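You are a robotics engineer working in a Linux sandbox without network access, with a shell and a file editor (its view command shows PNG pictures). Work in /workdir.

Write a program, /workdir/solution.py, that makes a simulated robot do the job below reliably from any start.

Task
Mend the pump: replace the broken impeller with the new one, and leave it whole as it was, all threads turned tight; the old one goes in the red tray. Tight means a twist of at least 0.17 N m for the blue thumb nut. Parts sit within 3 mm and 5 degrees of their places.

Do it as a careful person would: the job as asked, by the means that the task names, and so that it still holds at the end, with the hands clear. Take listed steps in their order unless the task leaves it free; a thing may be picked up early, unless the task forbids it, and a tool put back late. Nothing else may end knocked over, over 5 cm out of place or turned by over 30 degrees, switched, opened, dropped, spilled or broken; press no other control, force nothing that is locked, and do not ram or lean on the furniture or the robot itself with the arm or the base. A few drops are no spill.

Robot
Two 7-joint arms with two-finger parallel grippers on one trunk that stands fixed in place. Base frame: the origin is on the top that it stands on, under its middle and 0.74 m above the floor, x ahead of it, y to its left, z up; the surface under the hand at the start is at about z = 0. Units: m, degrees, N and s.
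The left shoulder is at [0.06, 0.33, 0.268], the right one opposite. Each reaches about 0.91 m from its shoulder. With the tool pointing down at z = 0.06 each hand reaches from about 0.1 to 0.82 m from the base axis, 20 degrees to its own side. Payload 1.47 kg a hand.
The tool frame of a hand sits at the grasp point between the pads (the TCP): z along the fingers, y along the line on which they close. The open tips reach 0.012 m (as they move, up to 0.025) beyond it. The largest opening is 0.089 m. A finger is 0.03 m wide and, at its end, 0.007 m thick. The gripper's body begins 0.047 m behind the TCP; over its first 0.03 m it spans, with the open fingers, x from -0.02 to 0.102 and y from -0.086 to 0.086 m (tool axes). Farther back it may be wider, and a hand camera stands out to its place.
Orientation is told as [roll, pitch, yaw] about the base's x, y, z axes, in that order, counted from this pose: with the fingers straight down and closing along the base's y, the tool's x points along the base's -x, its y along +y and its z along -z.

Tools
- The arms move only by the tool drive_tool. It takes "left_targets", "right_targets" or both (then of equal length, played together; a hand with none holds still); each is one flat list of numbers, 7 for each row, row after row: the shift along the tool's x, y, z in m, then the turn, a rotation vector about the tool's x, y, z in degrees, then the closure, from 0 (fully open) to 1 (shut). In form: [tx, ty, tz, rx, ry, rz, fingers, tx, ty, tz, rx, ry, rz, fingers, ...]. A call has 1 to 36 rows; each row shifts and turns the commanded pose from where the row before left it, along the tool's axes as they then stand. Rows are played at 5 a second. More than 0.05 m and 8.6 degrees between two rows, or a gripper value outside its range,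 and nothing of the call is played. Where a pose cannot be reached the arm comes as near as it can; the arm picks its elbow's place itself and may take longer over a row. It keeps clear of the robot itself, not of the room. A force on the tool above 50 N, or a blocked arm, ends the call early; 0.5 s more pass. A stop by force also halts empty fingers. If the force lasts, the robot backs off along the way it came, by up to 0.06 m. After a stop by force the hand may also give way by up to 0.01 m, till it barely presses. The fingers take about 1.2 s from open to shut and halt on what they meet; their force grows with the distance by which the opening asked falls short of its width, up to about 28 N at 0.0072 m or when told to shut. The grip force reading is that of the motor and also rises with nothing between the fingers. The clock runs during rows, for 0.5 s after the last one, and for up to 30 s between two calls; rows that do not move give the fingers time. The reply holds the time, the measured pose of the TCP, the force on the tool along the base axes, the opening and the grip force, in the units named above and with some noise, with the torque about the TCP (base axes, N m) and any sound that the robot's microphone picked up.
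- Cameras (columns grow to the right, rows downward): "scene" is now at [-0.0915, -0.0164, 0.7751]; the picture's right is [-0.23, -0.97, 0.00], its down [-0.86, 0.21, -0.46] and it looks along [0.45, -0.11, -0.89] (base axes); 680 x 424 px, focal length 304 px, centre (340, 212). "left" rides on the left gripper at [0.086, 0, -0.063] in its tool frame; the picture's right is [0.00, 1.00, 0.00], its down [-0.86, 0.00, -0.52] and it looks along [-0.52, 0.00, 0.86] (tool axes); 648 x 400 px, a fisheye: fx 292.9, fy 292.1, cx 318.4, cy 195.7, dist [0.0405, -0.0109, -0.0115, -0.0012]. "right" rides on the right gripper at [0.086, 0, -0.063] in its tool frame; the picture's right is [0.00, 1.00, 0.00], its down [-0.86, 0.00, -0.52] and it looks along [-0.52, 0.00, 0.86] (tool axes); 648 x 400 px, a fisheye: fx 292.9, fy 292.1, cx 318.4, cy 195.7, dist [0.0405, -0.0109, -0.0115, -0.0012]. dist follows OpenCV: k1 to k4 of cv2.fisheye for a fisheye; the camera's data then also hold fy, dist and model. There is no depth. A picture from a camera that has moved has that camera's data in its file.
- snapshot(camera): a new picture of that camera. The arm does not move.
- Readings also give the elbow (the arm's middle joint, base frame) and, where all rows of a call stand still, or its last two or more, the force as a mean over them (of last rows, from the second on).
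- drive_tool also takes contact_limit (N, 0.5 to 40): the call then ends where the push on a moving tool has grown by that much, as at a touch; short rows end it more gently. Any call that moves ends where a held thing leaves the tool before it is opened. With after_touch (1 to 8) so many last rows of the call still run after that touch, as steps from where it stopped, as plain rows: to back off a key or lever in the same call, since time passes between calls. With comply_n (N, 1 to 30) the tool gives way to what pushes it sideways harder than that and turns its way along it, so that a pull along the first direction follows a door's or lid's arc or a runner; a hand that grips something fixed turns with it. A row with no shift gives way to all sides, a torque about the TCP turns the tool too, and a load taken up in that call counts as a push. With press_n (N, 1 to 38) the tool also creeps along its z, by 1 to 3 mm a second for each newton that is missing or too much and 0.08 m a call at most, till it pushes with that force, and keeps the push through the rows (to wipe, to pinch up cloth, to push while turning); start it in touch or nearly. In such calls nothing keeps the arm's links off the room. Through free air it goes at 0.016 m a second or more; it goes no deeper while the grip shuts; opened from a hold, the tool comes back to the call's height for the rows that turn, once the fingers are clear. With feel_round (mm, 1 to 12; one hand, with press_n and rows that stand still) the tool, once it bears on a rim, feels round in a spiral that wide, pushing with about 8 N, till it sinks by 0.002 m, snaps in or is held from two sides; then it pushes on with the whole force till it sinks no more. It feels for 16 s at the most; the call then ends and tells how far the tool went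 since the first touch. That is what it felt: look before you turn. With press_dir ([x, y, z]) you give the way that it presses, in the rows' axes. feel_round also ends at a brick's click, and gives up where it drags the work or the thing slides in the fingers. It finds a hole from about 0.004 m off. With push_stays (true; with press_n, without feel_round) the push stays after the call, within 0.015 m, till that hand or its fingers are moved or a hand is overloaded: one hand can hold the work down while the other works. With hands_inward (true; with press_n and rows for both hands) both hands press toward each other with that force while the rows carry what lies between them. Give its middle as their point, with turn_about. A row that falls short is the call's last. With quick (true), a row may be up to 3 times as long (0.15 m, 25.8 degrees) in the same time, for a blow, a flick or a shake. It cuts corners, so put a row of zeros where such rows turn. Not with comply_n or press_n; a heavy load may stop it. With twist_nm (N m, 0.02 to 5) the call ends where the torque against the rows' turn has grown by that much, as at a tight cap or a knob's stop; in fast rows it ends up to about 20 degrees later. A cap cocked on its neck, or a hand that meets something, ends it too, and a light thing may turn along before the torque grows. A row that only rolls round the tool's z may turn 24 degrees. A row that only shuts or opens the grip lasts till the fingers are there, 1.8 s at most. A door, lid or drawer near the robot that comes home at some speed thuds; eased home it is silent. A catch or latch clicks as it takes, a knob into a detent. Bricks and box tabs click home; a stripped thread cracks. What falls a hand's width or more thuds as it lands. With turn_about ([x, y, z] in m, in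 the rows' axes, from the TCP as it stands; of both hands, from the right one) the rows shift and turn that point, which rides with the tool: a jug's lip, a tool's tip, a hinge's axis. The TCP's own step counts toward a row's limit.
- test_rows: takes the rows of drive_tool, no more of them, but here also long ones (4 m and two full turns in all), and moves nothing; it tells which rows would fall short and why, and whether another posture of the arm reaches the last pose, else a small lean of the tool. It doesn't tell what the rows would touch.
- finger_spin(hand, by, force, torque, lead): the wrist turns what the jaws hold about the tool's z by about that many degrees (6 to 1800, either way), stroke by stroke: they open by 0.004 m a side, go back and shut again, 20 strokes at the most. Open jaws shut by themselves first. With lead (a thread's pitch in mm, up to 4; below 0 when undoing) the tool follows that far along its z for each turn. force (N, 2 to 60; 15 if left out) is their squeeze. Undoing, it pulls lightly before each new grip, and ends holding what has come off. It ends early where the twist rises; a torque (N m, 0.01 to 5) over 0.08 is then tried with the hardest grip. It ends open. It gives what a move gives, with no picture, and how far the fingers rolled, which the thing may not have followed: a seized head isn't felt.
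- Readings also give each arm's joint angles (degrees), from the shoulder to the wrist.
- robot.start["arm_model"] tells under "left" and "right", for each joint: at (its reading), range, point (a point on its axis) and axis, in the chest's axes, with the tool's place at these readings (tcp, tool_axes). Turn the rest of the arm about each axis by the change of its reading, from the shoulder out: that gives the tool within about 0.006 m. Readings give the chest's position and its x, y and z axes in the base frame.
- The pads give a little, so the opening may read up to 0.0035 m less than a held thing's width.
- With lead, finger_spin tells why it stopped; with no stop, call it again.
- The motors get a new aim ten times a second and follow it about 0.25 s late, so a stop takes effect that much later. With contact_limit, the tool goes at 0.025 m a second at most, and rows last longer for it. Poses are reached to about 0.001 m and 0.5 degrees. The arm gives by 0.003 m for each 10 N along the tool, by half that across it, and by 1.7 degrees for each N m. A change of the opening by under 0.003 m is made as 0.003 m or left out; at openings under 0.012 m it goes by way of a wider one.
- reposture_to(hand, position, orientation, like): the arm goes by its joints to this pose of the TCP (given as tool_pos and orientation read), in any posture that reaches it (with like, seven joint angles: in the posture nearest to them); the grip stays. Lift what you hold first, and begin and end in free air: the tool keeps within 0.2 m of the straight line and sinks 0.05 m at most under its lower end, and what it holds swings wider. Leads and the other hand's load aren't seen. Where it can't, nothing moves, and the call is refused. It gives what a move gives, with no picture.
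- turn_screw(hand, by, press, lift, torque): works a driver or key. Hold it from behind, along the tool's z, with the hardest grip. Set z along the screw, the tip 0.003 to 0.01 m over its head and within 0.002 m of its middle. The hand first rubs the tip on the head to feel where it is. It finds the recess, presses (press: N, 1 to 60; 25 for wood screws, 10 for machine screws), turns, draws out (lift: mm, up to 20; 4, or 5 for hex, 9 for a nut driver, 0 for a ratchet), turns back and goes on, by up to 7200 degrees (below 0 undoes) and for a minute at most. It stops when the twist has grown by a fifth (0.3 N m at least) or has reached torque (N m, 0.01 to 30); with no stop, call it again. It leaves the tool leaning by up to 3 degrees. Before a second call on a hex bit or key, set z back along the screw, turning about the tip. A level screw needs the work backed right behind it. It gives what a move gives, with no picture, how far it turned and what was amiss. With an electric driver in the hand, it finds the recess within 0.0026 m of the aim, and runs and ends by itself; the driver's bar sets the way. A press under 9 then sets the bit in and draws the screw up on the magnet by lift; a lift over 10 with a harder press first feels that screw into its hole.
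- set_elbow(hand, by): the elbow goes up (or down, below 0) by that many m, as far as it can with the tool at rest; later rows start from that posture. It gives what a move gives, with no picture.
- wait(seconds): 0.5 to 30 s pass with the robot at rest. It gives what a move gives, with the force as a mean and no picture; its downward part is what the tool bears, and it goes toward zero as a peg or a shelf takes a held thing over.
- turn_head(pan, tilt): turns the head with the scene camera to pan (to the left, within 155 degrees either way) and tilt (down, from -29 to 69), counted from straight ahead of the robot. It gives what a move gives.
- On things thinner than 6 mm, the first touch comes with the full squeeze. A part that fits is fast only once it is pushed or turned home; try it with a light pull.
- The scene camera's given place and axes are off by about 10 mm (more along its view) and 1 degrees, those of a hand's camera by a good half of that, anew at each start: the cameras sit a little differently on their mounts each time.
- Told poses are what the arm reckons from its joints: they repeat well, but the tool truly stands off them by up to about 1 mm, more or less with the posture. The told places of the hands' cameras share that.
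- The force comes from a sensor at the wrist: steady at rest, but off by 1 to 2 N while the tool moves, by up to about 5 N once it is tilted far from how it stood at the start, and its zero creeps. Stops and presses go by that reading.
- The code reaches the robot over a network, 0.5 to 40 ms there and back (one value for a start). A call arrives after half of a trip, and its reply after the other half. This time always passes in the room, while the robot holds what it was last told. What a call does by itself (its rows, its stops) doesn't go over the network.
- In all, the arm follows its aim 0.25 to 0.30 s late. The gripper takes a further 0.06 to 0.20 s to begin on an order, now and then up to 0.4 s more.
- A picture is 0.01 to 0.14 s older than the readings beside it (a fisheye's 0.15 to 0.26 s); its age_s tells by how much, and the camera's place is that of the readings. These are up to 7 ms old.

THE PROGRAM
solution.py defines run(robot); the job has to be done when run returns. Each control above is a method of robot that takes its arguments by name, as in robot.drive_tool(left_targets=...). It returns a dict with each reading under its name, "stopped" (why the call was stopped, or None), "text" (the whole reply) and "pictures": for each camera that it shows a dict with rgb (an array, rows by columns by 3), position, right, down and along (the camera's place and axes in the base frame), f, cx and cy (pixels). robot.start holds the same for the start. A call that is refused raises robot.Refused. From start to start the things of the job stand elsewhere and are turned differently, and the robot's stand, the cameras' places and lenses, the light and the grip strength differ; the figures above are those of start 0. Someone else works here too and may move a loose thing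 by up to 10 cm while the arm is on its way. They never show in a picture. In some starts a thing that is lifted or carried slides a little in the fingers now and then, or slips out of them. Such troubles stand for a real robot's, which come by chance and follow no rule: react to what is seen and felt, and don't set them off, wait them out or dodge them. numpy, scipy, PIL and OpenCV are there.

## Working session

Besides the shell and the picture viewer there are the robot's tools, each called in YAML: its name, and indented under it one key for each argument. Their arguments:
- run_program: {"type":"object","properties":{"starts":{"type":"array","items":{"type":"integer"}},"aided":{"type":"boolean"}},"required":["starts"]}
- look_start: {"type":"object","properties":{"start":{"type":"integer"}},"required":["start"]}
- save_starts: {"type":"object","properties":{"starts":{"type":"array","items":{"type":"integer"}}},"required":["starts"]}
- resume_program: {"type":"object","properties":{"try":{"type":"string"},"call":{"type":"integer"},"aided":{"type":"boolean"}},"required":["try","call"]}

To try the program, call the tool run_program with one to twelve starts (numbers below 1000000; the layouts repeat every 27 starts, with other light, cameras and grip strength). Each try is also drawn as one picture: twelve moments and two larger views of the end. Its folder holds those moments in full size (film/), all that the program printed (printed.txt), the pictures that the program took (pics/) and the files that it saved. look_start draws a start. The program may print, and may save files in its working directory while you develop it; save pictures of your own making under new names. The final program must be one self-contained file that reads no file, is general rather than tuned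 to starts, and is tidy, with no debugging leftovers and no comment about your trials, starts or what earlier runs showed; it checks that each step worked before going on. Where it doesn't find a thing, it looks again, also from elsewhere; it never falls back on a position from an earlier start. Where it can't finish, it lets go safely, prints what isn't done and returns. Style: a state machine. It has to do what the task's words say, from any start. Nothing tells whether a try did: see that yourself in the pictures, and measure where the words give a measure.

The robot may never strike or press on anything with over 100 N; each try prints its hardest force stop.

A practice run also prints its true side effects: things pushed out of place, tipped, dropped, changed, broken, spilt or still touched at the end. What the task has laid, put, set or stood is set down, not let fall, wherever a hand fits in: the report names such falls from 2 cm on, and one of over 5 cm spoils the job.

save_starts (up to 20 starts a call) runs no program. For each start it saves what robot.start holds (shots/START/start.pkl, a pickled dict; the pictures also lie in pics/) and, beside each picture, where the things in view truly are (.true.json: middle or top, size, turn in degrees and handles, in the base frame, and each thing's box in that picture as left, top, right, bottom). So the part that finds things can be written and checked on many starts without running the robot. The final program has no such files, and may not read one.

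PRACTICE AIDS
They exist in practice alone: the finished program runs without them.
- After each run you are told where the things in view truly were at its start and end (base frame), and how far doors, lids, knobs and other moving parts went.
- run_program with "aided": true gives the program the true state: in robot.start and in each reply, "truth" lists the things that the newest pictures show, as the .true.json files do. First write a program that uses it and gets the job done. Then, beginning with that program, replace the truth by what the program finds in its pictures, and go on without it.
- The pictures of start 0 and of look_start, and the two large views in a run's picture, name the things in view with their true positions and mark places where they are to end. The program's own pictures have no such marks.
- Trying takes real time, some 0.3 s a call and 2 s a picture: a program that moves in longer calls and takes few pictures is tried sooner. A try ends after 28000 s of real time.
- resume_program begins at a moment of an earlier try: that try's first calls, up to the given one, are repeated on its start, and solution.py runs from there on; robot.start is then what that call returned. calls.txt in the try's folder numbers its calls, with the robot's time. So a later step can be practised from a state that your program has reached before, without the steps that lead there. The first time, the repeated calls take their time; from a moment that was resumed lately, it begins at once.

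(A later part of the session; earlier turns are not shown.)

View /workdir/tmp/o.png

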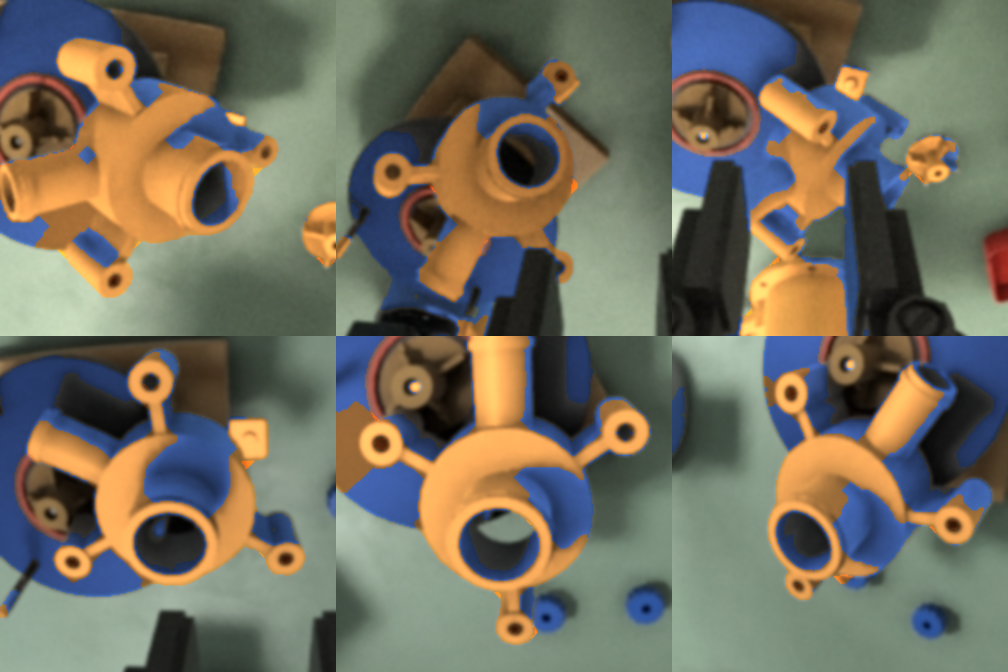

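```bash
cd /workdir && wc -l src/*.py && cat build.sh && cat src/38_bench.py
```

```text
  198 src/10_geometry.py
   61 src/20_shapes.py
  201 src/30_vision.py
  182 src/35_scene.py
  140 src/38_bench.py
  182 src/40_hand.py
  430 src/50_mechanic.py
  100 src/55_threads.py
  214 src/60_job.py
   99 src/90_debug.py
 1807 total
#!/bin/sh
cd /workdir
if [ "$1" = final ]; then cat src/[1-8]*.py > solution.py; else cat src/[1-9]*.py > solution.py; fi
python3 -c "import solution" && wc -l solution.py


KNURL, INLET = Grip(0.0245, 0.0095, 15), Grip(0.0336, 0.043, 15)
VANE_ENDS, HUB, RIM = Grip(0.042, 0.013, 90), Grip(0.016, 0.0238, 15), Grip(0.042, 0.004, 15)
ON_TABLE = (0, TRAY_FLOOR, BOARD_HEIGHT)  # levels on which a part can come to lie
ON_PUMP = (PLATE_HEIGHT, PLATE_HEIGHT + BOSS_TOP, PLATE_HEIGHT + STUD_TOP)
STANDING, LYING = (0.005, 0.005, 0.0005, 0, 0, 10), (0.005, 0.005, 0.003, 8, 8, 10)  # leeway of a fit
SURE, PLAIN = 0.6, 0.78  # scores of a fit that will do, and of one that leaves no doubt
OVERHANG = 0.025  # how far a tall thing may stand out beyond what is seen of it
FROM_POSTS = np.min([distances(post) for post in POSTS], axis=0)
# How high clutter is taken to be at most. The arm keeps clear of the robot by itself, so only the feet of that count.
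CEILING = np.where((FROM_POSTS < 0.12) | (GRID[..., 0] < 0), 0.02, TALLEST)


class Bench:
    """All that is known about the table."""

    def __init__(self):
        self.nuts = [Part("nut", KNOB, "blue", grips=[KNURL], rescue=KNURL, trim=COLLAR, tumbles=(46, 90, 180),
                          thread=THREAD) for _ in STUDS]
        self.housing = Part("housing", HOUSING, "pale", grips=[INLET], rescue=INLET._replace(centre=0.052),
                            period=360, tumbles=(90,))
        self.old = Part("old impeller", ROTOR, "brown", grips=[HUB], rescue=RIM, tumbles=(90, 130, 180))
        self.new = Part("new impeller", ROTOR + VANES, "pale", grips=[VANE_ENDS, HUB], rescue=RIM,
                        period=90, tumbles=(134, 111, 180))
        self.tray = Part("tray", TRAY, "red", period=180)
        self.parts = [*self.nuts, self.housing, self.old, self.new, self.tray]
        self.pump, self.clutter = None, np.full(CELLS, TALLEST)

    def place_pump(self, pose):
        self.pump = self.new.seat = self.old.seat = self.housing.seat = pose
        for nut, stud in zip(self.nuts, STUDS):
            nut.seat = pose @ raised(stud, BOSS_TOP)
        for part in (*self.nuts, self.housing, self.old):
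            part.pose, part.place = part.seat, SEAT

    def lying(self, place):
        return [part for part in self.parts if part.place == place]

    def fallen(self):
        """Parts that are still needed, and have tumbled or lie on the pump."""
        return [part for part in self.lying(LOOSE)
                if part not in (self.old, self.tray) and (part.tumbled or part.pose[2, 3] > 0.03)]

    def solids(self, without=None):
        pump = [] if self.pump is None else placed(PLATE + PINS + STAND, self.pump)
        return MAST_FOOT + pump + [solid for part in self.parts if part is not without for solid in part.solids]

    def screens(self, without=None):
        """All that is known to hide things from the camera."""
        return COLUMNS + self.solids(without)

    def relief(self, without=None, overhang=OVERHANG):
        unseen = max([part.height for part in self.lying(ASTRAY)], default=0)
        clutter = np.minimum(self.clutter, CEILING)
        overhangs = widened(clutter * (clutter > TALL), overhang)
        return Relief(np.max([clutter, overhangs, tops(self.solids(without)) + unseen], axis=0))

    def gap(self, points, solids):
        """How near the points come to the solids; below zero where they meet these or the clutter."""
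        if np.any(np.minimum(self.clutter, CEILING)[cells(points)] > points[:, 2]):
            return -1
        return min(solid.gap(points) for solid in solids)

    def parking(self, part, near):
        """Bare spots on the table that leave room round the part, the handiest first."""
        heights = np.pad(np.maximum(self.clutter, tops(self.solids()))[1:-1, 1:-1], 1, constant_values=TALLEST)
        from_low, from_high, from_tall = (CELL * ndimage.distance_transform_edt(heights < z)
                                          for z in (0.002, 0.045, TALL))
        room = np.minimum(from_low - part.radius, from_high - 0.045)
        awkward = sum(np.maximum(berth - distances(post), 0) for post, berth in zip(POSTS, (0.27, 0.21, 0.26)))
        for lack in (0.19 - from_tall, distances(SHOULDER) - 0.52, 3 * (0.04 - room)):
            awkward += np.maximum(lack, 0)
        cost = np.where((room > 0.012) & (GRID[..., 0] > 0.1), 0.2 * distances(near) + awkward, np.inf)
        for _ in range(10):
            if np.isfinite(cost).any():
                spot = np.append(GRID[np.unravel_index(cost.argmin(), CELLS)], 0)
                cost[distances(spot) < 0.06] = np.inf
                yield spot

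    def distrust(self, point, radius):
        """Counts a place as cluttered until the table is seen there again."""
        self.clutter = np.maximum(self.clutter, 0.03 * (distances(point) < radius))

    def account_for(self, solids):
        """What is known by its shape no longer counts as clutter."""
        self.clutter[widened(tops(solids), 0.02) > 0] = 0

    def is_in_tray(self, point):
        return bool(np.all(np.abs(put(inverse(self.tray.pose), point)) < (0.055, 0.04, 0.03)))

    def shows_in_tray(self, part, view):
        return any(self.is_in_tray(point) for point, _ in self.leads(part, part.colour, [view], (TRAY_FLOOR,)))

    def leads(self, part, colour, views, levels):
        """Where patches of the colour and of the part's size would lie on these levels, if something bears it there."""
        known, on_pump = widened(tops(self.solids(part)), 0.005 + part.radius / 2), levels is ON_PUMP
        alike = [solid for other in self.parts if other is not part and other.colour == part.colour
                 for solid in other.solids] + ([] if on_pump else placed(PLATE, self.pump))

        def ignore(view, pixels):
            points = view.on_level(pixels, levels[0] + part.height / 2)
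            off_map = np.linalg.norm(GRID[cells(points)] - points[:, :2], axis=1) > CELL
            walled = (self.clutter[cells(points)] > 0.12) | (FROM_POSTS[cells(points)] < 0.075)
            for z in (0.05, 0.09, 0.13):
                walled |= self.clutter[cells(view.on_level(pixels, z))] > 0.22
            return off_map | walled | np.isfinite(nearest(alike, view.eye, view.rays(pixels)))

        found = [(put(part.seat, part.middle), part.seat[2, 3])] if on_pump and part.seat is not None else []
        for view in views:
            for patch, level in itertools.product(view.blobs(colour, ignore), levels):
                point = view.on_level(patch.mean(axis=0), level + part.height / 2)
                size = math.sqrt(len(patch)) * view.pixel_size(point) / (2 * part.radius)
                fresh = all(np.linalg.norm(point - other) > 0.15 * part.radius for other, _ in found)
                borne = level <= known[cells(point)] + 0.002 and BOARD.gap(put(inverse(self.pump), [point])) > 0
                if 0.3 < size < 1.2 and fresh and borne:
                    found.append((point, level))
        return found

    def locate(self, part, views):
        """The part's likeliest pose in the pictures, and how well they bear it out."""
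        screens, fits, on_plate = self.screens(part), [(None, 0.0)], copy.copy(part)
        on_plate.colour = part.colour.replace("pale", "bright")  # the plate is a dull grey itself
        for model, levels, leeway in ((part, ON_TABLE, STANDING), (on_plate, ON_PUMP, LYING)):
            ranked = []
            for point, level in self.leads(part, model.colour, views, levels):
                pose = part.resting(point, level)
                nearby = sorted((view for view in views if part.shows_in(view, pose, screens)),
                                key=lambda view: view.pixel_size(point))[:3]
                ranked.append((model.likeness(pose, nearby, screens) + 0.04 * len(nearby), point, level, nearby))
            for likeness, point, level, nearby in sorted(ranked, key=lambda lead: -lead[0])[:4]:
                for guesses in part.rest_poses(point, level):
                    if likeness < 0.32 or surest(fits)[1] > PLAIN:
                        break
                    guesses.sort(key=lambda pose: -model.likeness(pose, nearby, screens))
                    play = leeway if tilt(guesses[0]) < 1 else LYING
                    for pose, score in (model.refine(guess, nearby, play, screens) for guess in guesses[:6]):
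                        sunk = max(level - part.bottom(pose) - 0.002, 0)
                        fits.append((pose, score - 0.07 * (tilt(pose) > 12) - 30 * sunk))
        return surest(fits)
```

```bash
cd /workdir && cat tmp/hl.py && cat src/30_vision.py
```

```text
import pickle,sys,time
sys.path.insert(0,'/workdir/tmp'); sys.path.insert(0,'/workdir')
from dev import sheet
from solution import *
def load(name,ks,idx=3):
    log=pickle.load(open(f'/workdir/runs/{name}/log.pkl','rb')); d=log[ks[-1]]
    cam=Camera(d['pic'],d['tool']); cam.mount=d['mount']; cam.table=d['table']
    views=[View(cam,log[k]['pic'],log[k]['tool'],log[k]['gap']) for k in ks]
    b=Bench(); b.place_pump(d['pump']); b.clutter=d['clutter'].astype(float)
    for p,(pose,place) in zip(b.parts,d['parts']): p.pose,p.place=pose,place
    part=b.parts[idx]; part.place=ASTRAY
    t=d['truth']; t=t['things'] if isinstance(t,dict) else t
    key={'nut':'blue thumb nut','housing':'pump housing','old impeller':'broken impeller'}.get(part.name,part.name)
    c=[o for o in t if o['name']==key]
    return b,part,views,(c[0] if c else None)
if __name__=='__main__':
    ims=[]
    for name,ks in (('042_start194',(20,21,23)),('042_start186',(39,40,41))):
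        b,part,views,c=load(name,ks); print({k:c[k] for k in c if k not in('box',)})
        for v in views:
            u,w=v.project(np.array(c['centre'])).astype(int); u=np.clip(u,105,540); w=np.clip(w,105,295)
            im=v.rgb[...,::-1].copy(); im[v.mask('pale')]*=(1.6,0.9,0.6); im[v.mask('bright')]=im[v.mask('bright')]*(0.3,1,2.2)
            ims.append(cv2.resize(np.clip(im[w-105:w+105,u-105:u+105],0,255).astype(np.uint8),None,fx=1.6,fy=1.6))
    sheet(ims,3,'/workdir/tmp/o.png')

# ---------------------------------------------------------------- pictures

def chroma(rgb):
    """Greenness and warmth, which hardly change with the brightness."""
    red, green, blue = np.moveaxis(np.log(rgb + 6), -1, 0)
    return np.stack([green - (red + blue) / 2, (red - blue) / 2], axis=-1)


class Camera:
    """What all pictures of the hand camera share: its lens, its mounting and the table's colour."""

    def __init__(self, picture, tool):
        axes = np.array([picture[key] for key in ("right", "down", "along")]).T
        self.mount = inverse(tool) @ frame(picture["position"], Rotation.from_matrix(axes).as_matrix())
        self.focal = np.array([picture["f"], picture["fy"]])
        self.centre = np.array([picture["cx"], picture["cy"]])
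        self.lens = [*picture["dist"][::-1], 1.0]
        self.table = np.zeros(2)

    def learn_table(self, views):
        """Colours are told apart by how they differ from the table's, which cancels the light's cast."""
        points = np.mgrid[0.05:0.4:0.01, -0.45:0.2:0.01, 0:1].reshape(3, -1).T
        tones = np.vstack([view.sample(view.chroma, points[view.sees(points)]) for view in views])
        self.table = np.median(tones[tones[:, 0] > np.percentile(tones[:, 0], 30)], axis=0)


class View:
    """A picture of the hand camera and the pose of the tool that it was taken from."""

    def __init__(self, camera, picture, tool, gap):
        self.camera, self.tool, self.fingers = camera, tool, placed(fingers(gap), tool)
        self.rgb = cv2.GaussianBlur(np.asarray(picture["rgb"], np.float32), (0, 0), 0.7)
        self.chroma = chroma(cv2.GaussianBlur(self.rgb, (0, 0), 0.9))
        self.masks = {}

    @property
    def pose(self):
        return self.tool @ self.camera.mount

    @property
    def eye(self):
        return self.pose[:3, 3]

    def project(self, points):
        q = put(inverse(self.pose), points)
        aside = np.linalg.norm(q[..., :2], axis=-1, keepdims=True) + 1e-12
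        angle = np.minimum(np.arctan2(aside, q[..., 2:]), 1.4)
        bent = angle * np.polyval(self.camera.lens, angle ** 2)
        return self.camera.centre + self.camera.focal * q[..., :2] / aside * bent

    def rays(self, pixels):
        flat = (np.asarray(pixels, float) - self.camera.centre) / self.camera.focal
        angle = bent = np.linalg.norm(flat, axis=-1, keepdims=True) + 1e-12
        for _ in range(5):
            angle = bent / np.polyval(self.camera.lens, angle ** 2)
        return np.concatenate([flat / bent * np.sin(angle), np.cos(angle)], axis=-1) @ self.pose[:3, :3].T

    def on_level(self, pixels, z):
        rays = self.rays(pixels)
        return self.eye + rays * (z - self.eye[2]) / np.minimum(rays[..., 2:], -0.05)

    def pixel_size(self, point):
        return float(np.linalg.norm(point - self.eye) / self.camera.focal[0])

    def inside(self, pixels):
        in_frame = np.all((pixels > 3) & (pixels < np.array(self.rgb.shape[1::-1]) - 4), axis=-1)
        return in_frame & (np.linalg.norm((pixels - self.camera.centre) / self.camera.focal, axis=-1) < 1.06)

    def sees(self, points, screens=()):
        hidden = nearest([*screens, *self.fingers], self.eye, points - self.eye) < 1
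        return self.inside(self.project(points)) & ~hidden

    def sample(self, image, points):
        pixels = self.project(points)
        columns, rows = (np.round(pixels) * self.inside(pixels)[..., None]).astype(int).T
        return image[rows, columns]

    def mask(self, colour):
        if not self.masks:
            green, warm = np.moveaxis(self.chroma - self.camera.table, -1, 0)
            light = self.rgb.mean(axis=2)
            table = (green > -0.045) & (green < 0.07) & (np.abs(warm) < 0.07) & (light > 45)
            usual = np.median(light[table]) if table.any() else 120
            grey = (green < -0.055) & (green > -0.2) & (np.abs(warm) < 0.11)
            tests = {"table": table, "blue": (warm < -0.12) & (green < -0.05), "red": (green < -0.27) & (warm > 0.12),
                     "brown": (green > -0.22) & (warm > 0.15), "pale": grey & (light > 0.4 * usual),
                     "bright": ndimage.binary_closing(grey & (light > 0.88 * usual), iterations=5)}
            lit = self.inside(np.indices(light.shape[::-1]).T)
            for name, test in tests.items():
                self.masks[name] = cv2.morphologyEx((test & lit).astype(np.uint8), cv2.MORPH_OPEN, np.ones((3, 3))) > 0
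        return self.masks[colour]

    def is_bare(self, spot, radius, screens):
        """Whether the table shows all round the spot, as far as that can be seen."""
        points = spot + radius * np.array([share * unit(turn) for share in (0.3, 0.6, 1) for turn in range(0, 360, 15)])
        return np.sum(~self.sample(self.mask("table"), points[self.sees(points, screens)])) < 0.25 * len(points)

    def blobs(self, colour, ignore=None):
        """The patches of a colour, as arrays of pixels; `ignore` tells which pixels to leave out."""
        mask = self.mask(colour).copy()
        if ignore and mask.any():
            mask[mask] = ~ignore(self, np.argwhere(mask)[:, ::-1])
            mask = ndimage.binary_opening(mask, np.ones((4, 4)))
        labels, _ = ndimage.label(mask)
        patches = [np.argwhere(labels[window] == label)[:, ::-1] + (window[1].start, window[0].start)
                   for label, window in enumerate(ndimage.find_objects(labels), 1)]
        return [patch for patch in patches if len(patch) >= 20]

    def overlap(self, solids, colour, trim=(), screens=()):
        """How well the solids' outline and the patch of their colour cover each other (0 to 1)."""
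        outline = self.project(surface(solids, 0.02))
        low, high = outline.min(axis=0), outline.max(axis=0)
        spans = np.linspace(low - 0.2 * (high - low), high + 0.2 * (high - low), 32).T
        pixels = np.stack(np.meshgrid(*spans), axis=-1).reshape(-1, 2)
        pixels = pixels[self.inside(pixels)]
        own, trimmed, other = (nearest(group, self.eye, self.rays(pixels))
                               for group in (solids, trim, [*screens, *self.fingers]))
        open_to_view = np.isinf(other) | (own < other)
        expected = (own < trimmed) & open_to_view
        coloured = self.mask(colour)[tuple(np.round(pixels).astype(int).T[::-1])] & open_to_view
        return np.sum(expected & coloured) / max(np.sum(expected | coloured), 120)

    def slopes(self, points):
        """Pixels moved per metre along each axis."""
        return (self.project(points[:, None] + 1e-5 * np.eye(3)) - self.project(points)[:, None]) / 1e-5

    def match_edges(self, solids, screens, span):
        """Looks across each visible edge of the solids for one in the picture, up to `span` pixels away.

        Gives the points on the edges, how a move of each shows across its edge, the offsets
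        found in pixels, and how clear each edge is (0 to 1).
        """
        step = 3 * self.pixel_size(solids[0].pose[:3, 3])
        points, tangents = map(np.vstack, zip(*(solid.edges(self.eye, step) for solid in solids)))
        seen = self.sees(points, [*solids, *screens])
        points, tangents = points[seen], tangents[seen]
        if len(points) == 0:
            return points, points, np.zeros(0), np.zeros(0)
        slopes = self.slopes(points)
        along = np.einsum("nk,nki->ni", tangents, slopes)
        along /= np.linalg.norm(along, axis=1, keepdims=True) + 1e-9
        across = along[:, ::-1] * (1, -1)
        offsets = np.arange(-span - 1, span + 1.1, 0.5)
        grid = self.project(points)[:, None] + offsets[:, None] * across[:, None]
        profile = sum(cv2.remap(self.rgb, (grid + side * along[:, None]).astype(np.float32), None, cv2.INTER_CUBIC)
                      for side in (-1.2, 0, 1.2)) / 3
        rise = np.linalg.norm(profile[:, 2:] - profile[:, :-2], axis=2)
        before, middle, after, offsets = rise[:, :-2], rise[:, 1:-1], rise[:, 2:], offsets[2:-2]
        merit = np.sqrt(middle) * (middle >= before) * (middle > after) * np.exp(-(offsets / span) ** 2)
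        best = np.arange(len(points)), merit.argmax(axis=1)
        bend = np.minimum(before[best] - 2 * middle[best] + after[best], -1e-6)
        found = offsets[best[1]] + 0.25 * np.clip((before[best] - after[best]) / bend, -1, 1)
        clear = (merit[best] > 0) * np.clip((middle[best] - 2) / 6, 0, 1)
        return points, np.einsum("nki,ni->nk", slopes, across), found, clear

    def match_knobs(self, solids, screens, span):
        """The same for the middles of knobs and of the blue patches nearest to them."""
        points = np.array([solid.pose[:3, 3] for solid in solids])
        middles = np.array([patch.mean(axis=0) for patch in self.blobs("blue")] + [(-999, -999)])
        offsets = middles - self.project(points)[:, None]
        offsets = offsets[np.arange(len(points)), np.linalg.norm(offsets, axis=2).argmin(axis=1)]
        clear = self.sees(points, screens) * (np.linalg.norm(offsets, axis=1) < span) * span ** 2 / 8
        return points.repeat(2, 0), self.slopes(points).swapaxes(1, 2).reshape(-1, 3), offsets.ravel(), clear.repeat(2)


def twist(values):
    return frame(values[:3], rotation(values[3:]))


def twist_slopes(about, points, slopes):
    """Pixels per metre of shift and per degree of turn in the frame `about`."""
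    slopes = slopes @ about[:3, :3]
    return np.hstack([slopes, np.radians(np.cross(put(inverse(about), points), slopes))])


def fit(shape, pose, views, leeway, about=None, screens=(), spans=(6, 4, 3, 2, 2),
        mount_leeway=(0,) * 6, match=View.match_edges):
    """Moves a shape until it lies on what the pictures show.

    `leeway` is how far it may be expected to shift and turn in the frame `about` (its own by
    default); with `mount_leeway` the camera's mounting is corrected along with it.
    Gives the pose and the share of the shape's edges that were found.
    """
    about = pose if about is None else about
    scale, camera = np.array([*leeway, *mount_leeway], float), views[0].camera
    moved, hits = np.zeros(12), []
    for span in spans:
        normal, pull, hits = np.eye(12), -moved, []
        for view in views:
            points, slopes, offsets, clear = match(view, placed(shape, pose), screens, span)
            rows = np.hstack([twist_slopes(about, points, slopes), -twist_slopes(view.pose, points, slopes)]) * scale
            weights = clear / (1 + (offsets / (0.3 * span)) ** 2) / (0.5 * span) ** 2
            normal, pull = normal + rows.T @ (rows * weights[:, None]), pull + rows.T @ (weights * offsets)
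            hits.extend(clear * (np.abs(offsets) < 1))
        step = np.linalg.solve(normal, pull)
        moved += step
        pose = about @ twist((step * scale)[:6]) @ inverse(about) @ pose
        camera.mount = camera.mount @ twist((step * scale)[6:])
    return pose, sum(hits) / max(len(hits), 20)
```

```bash
cd /workdir && cat src/10_geometry.py src/20_shapes.py src/35_scene.py
```

```text
"""Mends the pump: takes off the nuts and the housing, swaps the impeller, and puts all together again.

The right arm does the work and its hand camera the looking. Things are found by their colour, and
measured by fitting their shapes to the edges in the pictures. The state machine is `Job`, at the end.
"""

import collections
import contextlib
import copy
import enum
import functools
import itertools
import math

import cv2
import numpy as np
from scipy import ndimage
from scipy.spatial.transform import Rotation

# ---------------------------------------------------------------- geometry

UP = np.array([0.0, 0.0, 1.0])
FINGERS_DOWN = np.diag([1.0, -1.0, -1.0])
POSTS = SHOULDER, MAST, LEFT_SHOULDER = np.array([(0.06, -0.33, 0), (0, 0, 0), (0.06, 0.33, 0)])


def wrap(angle, period=360.0):
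    return (angle + period / 2) % period - period / 2


def unit(angle):
    return np.array([math.cos(math.radians(angle)), math.sin(math.radians(angle)), 0.0])


def bearing(vector):
    return math.degrees(math.atan2(vector[1], vector[0]))


def rotation(vector):
    return Rotation.from_rotvec(np.array(vector, float), degrees=True).as_matrix()


def rotation_vector(matrix):
    return Rotation.from_matrix(matrix[:3, :3]).as_rotvec(degrees=True)


def frame(origin=(0, 0, 0), axes=None):
    pose = np.eye(4)
    pose[:3, 3] = origin
    if axes is not None:
        pose[:3, :3] = axes
    return pose


def spin(angle):
    return frame(axes=rotation([0, 0, angle]))


def inverse(pose):
    return np.linalg.inv(pose)


def put(pose, points):
    return np.asarray(points, float) @ pose[:3, :3].T + pose[:3, 3]


def raised(pose, by):
    return frame(by * UP) @ pose


def at_height(pose, z):
    return raised(pose, z - pose[2, 3])


def apart(first, second):
    """Distance between two poses as seen from above."""
    return float(np.linalg.norm(first[:2, 3] - second[:2, 3]))


def tilt(pose):
    return math.degrees(math.acos(np.clip(pose[2, 2], -1, 1)))


def tool_pose(point, heading, lean=(0, 0, 0)):
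    """Fingers down and the camera toward `heading`, then leant by a rotation vector."""
    return frame(point, rotation(lean) @ rotation([0, 0, heading]) @ FINGERS_DOWN)


def pitched_tool(point, heading, pitch):
    """Leant about the line on which the fingers close; a positive pitch lowers the camera."""
    return tool_pose(point, heading, pitch * unit(heading + 90))


def lean_of(tool):
    axis = np.cross(-UP, tool[:3, 2])
    return axis / max(np.linalg.norm(axis), 1e-9) * (180 - tilt(tool))


def heading_of(tool):
    return bearing(rotation(-lean_of(tool)) @ tool[:3, 0])


class Solid:
    """A box, or a tube about its own z."""

    def __init__(self, pose, half, is_round=False, bore=0.0):
        self.pose, self.half = pose, np.array(half, float)
        self.is_round, self.bore = is_round, bore

    def local(self, points):
        return (points - self.pose[:3, 3]) @ self.pose[:3, :3]

    def gap(self, points):
        """About how near the points come to it; below zero if one lies inside."""
        offsets = np.abs(self.local(points))
        if self.is_round:
            offsets[:, :2] = np.linalg.norm(offsets[:, :2], axis=1, keepdims=True)
        return (offsets - self.half).max(axis=1).min()

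    def depth(self, eye, rays):
        """How far along each ray from the eye the solid is met; infinite where it is missed."""
        start, rays = self.local(eye), rays @ self.pose[:3, :3] + 1e-12
        half = np.maximum(self.half - 0.0003, 1e-5)
        ends = np.stack([(-half - start) / rays, (half - start) / rays])
        enter, leave = ends.min(axis=0).max(axis=1), ends.max(axis=0).min(axis=1)
        if self.is_round:
            a, b = np.sum(rays[:, :2] ** 2, axis=1), rays[:, :2] @ start[:2]
            root = np.sqrt(np.maximum(b * b - a * (start[:2] @ start[:2] - half[0] ** 2), 0))
            enter, leave = np.maximum(enter, (-b - root) / a), np.minimum(leave, (-b + root) / a)
        return np.where(np.maximum(enter, 0) < leave, enter, np.inf)

    def surface(self, step):
        """Points all over the outside."""
        spans = [np.linspace(-1, 1, math.ceil(2 * half / step) + 1) for half in self.half]
        points = np.stack(np.meshgrid(*spans), axis=-1).reshape(-1, 3)
        points = points[np.abs(points).max(axis=1) == 1]
        if self.is_round:
            points[:, :2] /= np.maximum(np.linalg.norm(points[:, :2], axis=1, keepdims=True), 1)
        return put(self.pose, points * self.half)

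    def edges(self, eye, step):
        """Points on the rims and outlines, with the direction of the edge at each."""
        points, tangents = [], []

        def line(middle, axis):
            count = max(1, round(2 * self.half[axis] / step))
            along = np.eye(3)[axis]
            points.append(middle + np.outer((2 * np.arange(count) + 1) / count - 1, along * self.half[axis]))
            tangents.append(np.tile(along, (count, 1)))

        if self.is_round:
            for radius in filter(None, (self.half[0], self.bore)):
                angles = np.linspace(0, 2 * np.pi, max(12, round(2 * np.pi * radius / step)), endpoint=False)
                ring = np.stack([np.cos(angles), np.sin(angles), 0 * angles], axis=1)
                for end in (-1, 1):
                    points.append(ring * radius + end * self.half[2] * UP)
                    tangents.append(np.cross(UP, ring))
            seen_from = self.local(eye)
            reach = np.hypot(*seen_from[:2])
            if reach > self.half[0]:
                aside = math.degrees(math.acos(self.half[0] / reach))
                for side in (-1, 1):
                    line(self.half[0] * unit(bearing(seen_from) + side * aside), 2)
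        else:
            for axis in range(3):
                for signs in ((-1, -1), (-1, 1), (1, -1), (1, 1)):
                    line(self.half * np.insert(signs, axis, 0), axis)
        return put(self.pose, np.vstack(points)), np.vstack(tangents) @ self.pose[:3, :3].T


def box(x, y, z, pose=np.eye(4)):
    spans = np.array([x, y, z], float)
    return Solid(pose @ frame(spans.mean(axis=1)), np.ptp(spans, axis=1) / 2)


def tube(radius, z, bore=0.0, pose=np.eye(4)):
    return Solid(pose @ frame(np.mean(z) * UP), (radius, radius, np.ptp(z) / 2), True, bore)


def placed(solids, pose):
    return [Solid(pose @ solid.pose, solid.half, solid.is_round, solid.bore) for solid in solids]


def nearest(solids, eye, rays):
    """How far along each ray the first of the solids is met."""
    depth = np.full(len(rays), np.inf)
    if solids and len(rays):
        middles = np.array([solid.pose[:3, 3] for solid in solids]) - eye
        along = np.maximum(middles @ (rays / np.linalg.norm(rays, axis=1, keepdims=True)).T, 0).max(axis=1)
        for solid, passing in zip(solids, np.sum(middles ** 2, axis=1) - along ** 2):
            if passing < solid.half @ solid.half:
                depth = np.minimum(depth, solid.depth(eye, rays))
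    return depth


def surface(solids, step=0.005):
    return np.vstack([solid.surface(step) for solid in solids])


# ---------------------------------------------------------------- the shapes of things
# Every part has its origin in the middle of its underside. The pump's is on its axis, in
# the top of the plate, with x toward the stud that lies opposite the outlet.

BOARD_HEIGHT, PLATE_HEIGHT = 0.015, 0.074
BOSS_TOP, STUD_TOP, SHAFT_TOP = 0.0314, 0.0436, 0.020
THREAD, PITCH = 0.0064, 0.001
TRAY_FLOOR = 0.004

STUDS = [spin(angle) @ frame((0.053, 0, 0)) for angle in (0, 125, -125)]
PLATE = [tube(0.0658, (-0.003, 0))]
PINS = [tube(0.003, (0, STUD_TOP), pose=stud) for stud in STUDS] + [tube(0.003, (0, SHAFT_TOP))]
BOARD = box((-0.075, 0.075), (-0.06, 0.06), (-PLATE_HEIGHT, BOARD_HEIGHT - PLATE_HEIGHT))
STAND = [BOARD, tube(0.0658, (-0.008, -0.003)), box((-0.1, 0.1), (-0.012, 0.012), (-0.074, -0.068)),
         box((-0.044, 0.044), (-0.04, 0.04), (-0.06, -0.008)), box((-0.03, 0.03), (-0.052, -0.04), (-0.06, -0.025)),
         *(tube(0.005, (-0.068, -0.062), pose=frame((x, 0, 0))) for x in (-0.088, 0.088))]

MAST_FOOT = [box((-0.12, 0.072), (-0.03, 0.03), (0, 0.1))]
COLUMNS = [tube(0.045, (0, 0.27), pose=frame(post)) for post in (SHOULDER, LEFT_SHOULDER)]

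OUTLET = frame((0, 0, 0.0151), rotation([0, -90, 0]))
HOUSING = [tube(0.0325, (0, 0.0315)), tube(0.0168, (0.0315, 0.0584), bore=0.0132),
           tube(0.0106, (0.026, 0.066), 0.0078, OUTLET), tube(0.0118, (0.06, 0.063), pose=OUTLET),
           *(tube(0.008, (0, BOSS_TOP), 0.00345, stud) for stud in STUDS),
           *(box((-0.024, -0.006), (-0.0023, 0.0023), (0, 0.0291), stud) for stud in STUDS)]
KNOB = [tube(0.01215, (0.0053, 0.0142)), tube(0.0032, (0.0149, 0.015))]
COLLAR = [tube(0.007, (0, 0.0045), bore=0.003)]
ROTOR = [tube(0.0211, (0.001, 0.003)), tube(0.0081, (0.003, 0.023), bore=0.0032)]
VANES = [box((0.007, 0.0211), (-0.0012, 0.0012), (0.003, 0.0148), spin(angle)) for angle in (0, 90, 180, 270)]
TRAY = [box((-0.063, 0.063), (-0.048, 0.048), (0, TRAY_FLOOR)),
        *(box((-0.0635, 0.0635), (side * 0.0475, side * 0.049), (0, 0.025)) for side in (-1, 1)),
        *(box((side * 0.062, side * 0.0635), (-0.049, 0.049), (0, 0.025)) for side in (-1, 1))]


def finger_reach(gap):
    """How far the finger tips stand out beyond the TCP."""
    return float(np.interp(gap, (0, 0.018, 0.036, 0.053, 0.071, 0.089),
                           (0.0248, 0.0259, 0.0254, 0.0229, 0.0192, 0.0128)))


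def fingers(gap):
    """The fingers and their links, in the tool's frame."""
    tip, solids = finger_reach(gap), [box((-0.025, 0.025), (-0.06, 0.06), (-0.08, -0.045))]
    for side in (-1, 1):
        pad = side * gap / 2
        solids += [box((-0.015, 0.015), (pad, pad + side * 0.008), (tip - 0.045, tip)),
                   box((-0.015, 0.015), (pad + side * 0.004, pad + side * 0.014), (tip - 0.06, tip - 0.02)),
                   box((-0.018, 0.018), (pad + side * 0.005, pad + side * 0.045), (-0.06, tip - 0.042))]
    return solids


WRIST = [box((0.02, 0.105), (-0.022, 0.022), (-0.10, -0.052)), tube(0.047, (-0.17, -0.08)), tube(0.075, (-0.28, -0.17))]
# The underside and the end of the forearm, from the wrist joint.
FOREARM = surface([box((-0.05, 0.33), (-0.05, 0.05), (-0.055, -0.054)),
                   box((-0.051, -0.05), (-0.05, 0.05), (-0.05, 0.05))], 0.015)


@functools.cache
def hand_points(opening):
    return surface(fingers(opening) + WRIST, 0.01)

# ---------------------------------------------------------------- the things on the table

CELL, CORNER, CELLS = 0.005, np.array([-0.15, -0.7]), (160, 230)
GRID = CORNER + CELL * (np.moveaxis(np.indices(CELLS), 0, -1) + 0.5)
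TALL, TALLEST = 0.15, 0.29
PITCHES, STEEP = range(-24, 25, 8), range(-64, -39, 8)  # of the tool: as a rule, and to stand a fallen part up
DEPTH = 0.008  # how far the finger tips reach below the centre of a grip
SEAT, HAND, LOOSE, SCRAPPED = "on its seat", "in the hand", "lying loose", "in the tray"
CORNERED, ASTRAY = "in a tight spot", "not in sight"

# The width between the pads, the height on the part's axis, and the degrees between the ways of closing.
Grip = collections.namedtuple("Grip", "width centre step")


def cells(points):
    return tuple(np.clip((np.asarray(points)[..., :2] - CORNER) // CELL, 0, np.array(CELLS) - 1).astype(int).T)


def distances(point):
    return np.linalg.norm(GRID - point[:2], axis=-1)


def widened(heights, margin):
    size = 2 * round(margin / CELL) + 1
    return cv2.dilate(heights, cv2.getStructuringElement(cv2.MORPH_ELLIPSE, (size, size)))


def tops(solids):
    """A map of how high the solids stand."""
    heights = np.zeros(CELLS)
    for solid in solids:
        points = solid.surface(0.004)
        np.maximum.at(heights, cells(points), points[:, 2])
    return heights


def carve(heights, views):
    """Lowers a map of how high anything can stand: where the table is seen, nothing is in the line of sight."""
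    heights = heights.copy()
    for view in views:
        bare = ndimage.binary_erosion(view.mask("table"))
        for z in (0, 0.015, 0.03, 0.05, 0.08, 0.11, 0.14, 0.17, 0.2, 0.23, 0.26):
            doubtful = heights > z
            points = np.insert(GRID[doubtful], 2, z, axis=1)
            if z < view.eye[2] - 0.05:
                heights[doubtful] = np.where(view.sample(bare, points), z, heights[doubtful])
    return np.minimum(heights, ndimage.median_filter(heights, 3))


class Relief:
    """A height map that tells what room the hand has."""

    MARGINS = (0, 0.005, 0.01, 0.015, 0.02, 0.03)

    def __init__(self, heights):
        self.layers = {margin: widened(heights, margin) for margin in self.MARGINS}

    def rise_needed(self, points, margin):
        return float(np.max(self.layers[margin][cells(points)] - points[:, 2]))

    def room(self, points):
        """The widest sideways margin that the points keep; below zero where they touch."""
        return max([margin for margin in self.MARGINS if self.rise_needed(points, margin) < 0], default=-1)


class Part:
    """A loose thing: what it looks like, how it can be held, and where it was last seen."""

    def __init__(self, name, shape, colour, *, grips=(), rescue=None, trim=(), period=0, tumbles=(), thread=0.0):
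        self.name, self.shape, self.colour = name, shape, colour
        self.trim = list(trim)  # pieces of another colour
        self.grips, self.rescue = grips, rescue  # when it stands, the best first; when it has tumbled
        self.period = period  # degrees after which it looks the same again; 0 for a round part
        self.tumbles = tumbles  # tilts other than upright at which it can come to rest
        self.thread = thread  # how far above its seat it can be screwed
        self.points = surface(shape + self.trim)
        self.marks = self.points[::len(self.points) // 30]
        self.height, self.radius = self.points[:, 2].max(), np.linalg.norm(self.points[:, :2], axis=1).max()
        self.middle = np.array([*self.points[:, :2].mean(axis=0), self.height / 2])
        self.pose, self.place, self.seat = None, ASTRAY, None

    @property
    def solids(self):
        return [] if self.place in (ASTRAY, HAND) else placed(self.shape + self.trim, self.pose)

    @property
    def tumbled(self):
        return tilt(self.pose) > 12

    def sits_at(self, pose):
        askew = wrap(bearing(self.pose[:, 0]) - bearing(pose[:, 0]), self.period) if self.period else 0
        return np.linalg.norm((self.pose - pose)[:3, 3]) < 0.0025 and max(tilt(self.pose), abs(askew)) < 4

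    def seen_at(self, pose):
        self.pose, self.place = pose, LOOSE
        if self.seat is not None:
            seat = raised(self.seat, np.clip(pose[2, 3] - self.seat[2, 3], 0, self.thread))
            if self.sits_at(seat):
                self.pose, self.place = seat, SEAT

    def bottom(self, pose):
        return put(pose, self.points)[:, 2].min()

    def resting(self, point, level, yaw=0, tipped=0, roll=0):
        """Its pose where it lies on a level surface, with its middle over the point."""
        pose = frame(point) @ spin(yaw) @ frame(axes=rotation([0, tipped, 0])) @ spin(roll) @ frame(-self.middle)
        return raised(pose, level - self.bottom(pose)) if tipped else at_height(pose, level)

    def rest_poses(self, point, level):
        """For each tilt at which it can lie, the ways in which it can be turned."""
        groups = []
        for tipped in (0, *self.tumbles):
            turns = range(0, 360, 30) if tipped % 180 else [0]
            rolls = range(0, self.period or 1, 45 if tipped % 180 else 15)
            groups.append([self.resting(point, level, yaw, tipped, roll) for yaw in turns for roll in rolls])
        return groups

    def grip_poses(self, grip, pitches, shifts=()):
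        """Tool poses that close across it, upright or pitched; `shifts` are places across the width of the pads."""
        centre = put(self.pose, grip.centre * UP)
        lowest = max(centre[2] - DEPTH, self.bottom(self.pose) + 0.001)
        for angle, pitch in itertools.product(range(0, 360, grip.step), pitches):
            across = self.pose[:3, :3] @ unit(angle)
            tool = pitched_tool(centre, bearing(across) + 90, pitch)
            # As a rule it is to sit near the corner of the pads that will be the lower one when it is set down.
            for shift in shifts or [0.006 if self.tumbled else 0.007 * np.clip(4 * tool[2, 0], -1, 1)]:
                corner = put(tool, (shift - 0.015 * np.sign(tool[2, 0]), 0, finger_reach(grip.width)))
                if abs(across[2]) < 0.14:
                    yield tool @ frame((shift, 0, (lowest - corner[2]) / tool[2, 2]))

    def shows_in(self, view, pose, screens):
        return view.sees(put(pose, self.marks), screens).mean() > 0.45

    def likeness(self, pose, views, screens):
        """How well its outline covers patches of its colour, in the pictures that show its place."""
        overlaps = [view.overlap(placed(self.shape, pose), self.colour, placed(self.trim, pose), screens)
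                    for view in views if self.shows_in(view, pose, screens)]
        return sum(overlaps) / max(len(overlaps), 1)

    def shuffle(self, pose, views, leeway, screens, about):
        """Moves it by coarse steps, as long as its outline comes to cover its colour better."""
        best = pose, self.likeness(pose, views, screens)
        steps = [step for step in np.diag(leeway) if step[:3].max() > 0.002 or step[3:].max() > 2]
        for share, step in itertools.product((1, 1, 0.5, 0.5), steps):
            poses = [about @ twist(sign * share * step) @ inverse(about) @ best[0] for sign in (1, -1)]
            best = surest([best, *((pose, self.likeness(pose, views, screens) - 0.005) for pose in poses)])
        return best[0]

    def refine(self, pose, views, leeway, screens, about=None):
        """Fits it to the pictures; gives the pose and how well edges and colour bear that out."""
        about = frame(put(pose, self.middle)) if about is None else about
        fits = [fit(self.shape + self.trim, guess, views, leeway, about, screens)
                for guess in (pose, self.shuffle(pose, views, leeway, screens, about))]
        best, score = surest([(to, math.sqrt(support * self.likeness(to, views, screens))) for to, support in fits])
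        unseen_turn = 0 if self.period else rotation_vector(inverse(pose) @ best)[2]
        return best @ spin(-unseen_turn), score


def surest(fits):
    return max(fits, key=lambda fitted: fitted[1])


def find_pump(views):
    """Three blue knobs, at the height of the nuts and as far apart as the studs."""
    studs = np.array([stud[:3, 3] for stud in STUDS])
    best, best_score = None, 0.5
    for view in views:
        knobs = [view.on_level(patch.mean(axis=0), PLATE_HEIGHT + BOSS_TOP + 0.01) for patch in view.blobs("blue")]
        for first, second in itertools.permutations(knobs, 2):
            for stud in studs[1:]:
                if abs(np.linalg.norm(second - first) - np.linalg.norm(stud - studs[0])) < 0.012:
                    turn = spin(bearing(second - first) - bearing(stud - studs[0]))
                    pose = at_height(frame(first - put(turn, studs[0])) @ turn, PLATE_HEIGHT)
                    misses = [min(np.linalg.norm((knob - point)[:2]) for knob in knobs) for point in put(pose, studs)]
                    points = put(pose, studs + (BOSS_TOP + 0.01) * UP)
                    echoes = [other.sample(ndimage.binary_dilation(other.mask("blue"), iterations=8), points).mean()
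                              for other in views if other is not view] if sum(misses) < 0.015 else [-9]
                    score = sum(echoes) - sum(misses) * 20
                    if score > best_score:
                        best, best_score = pose, score
    return best
```

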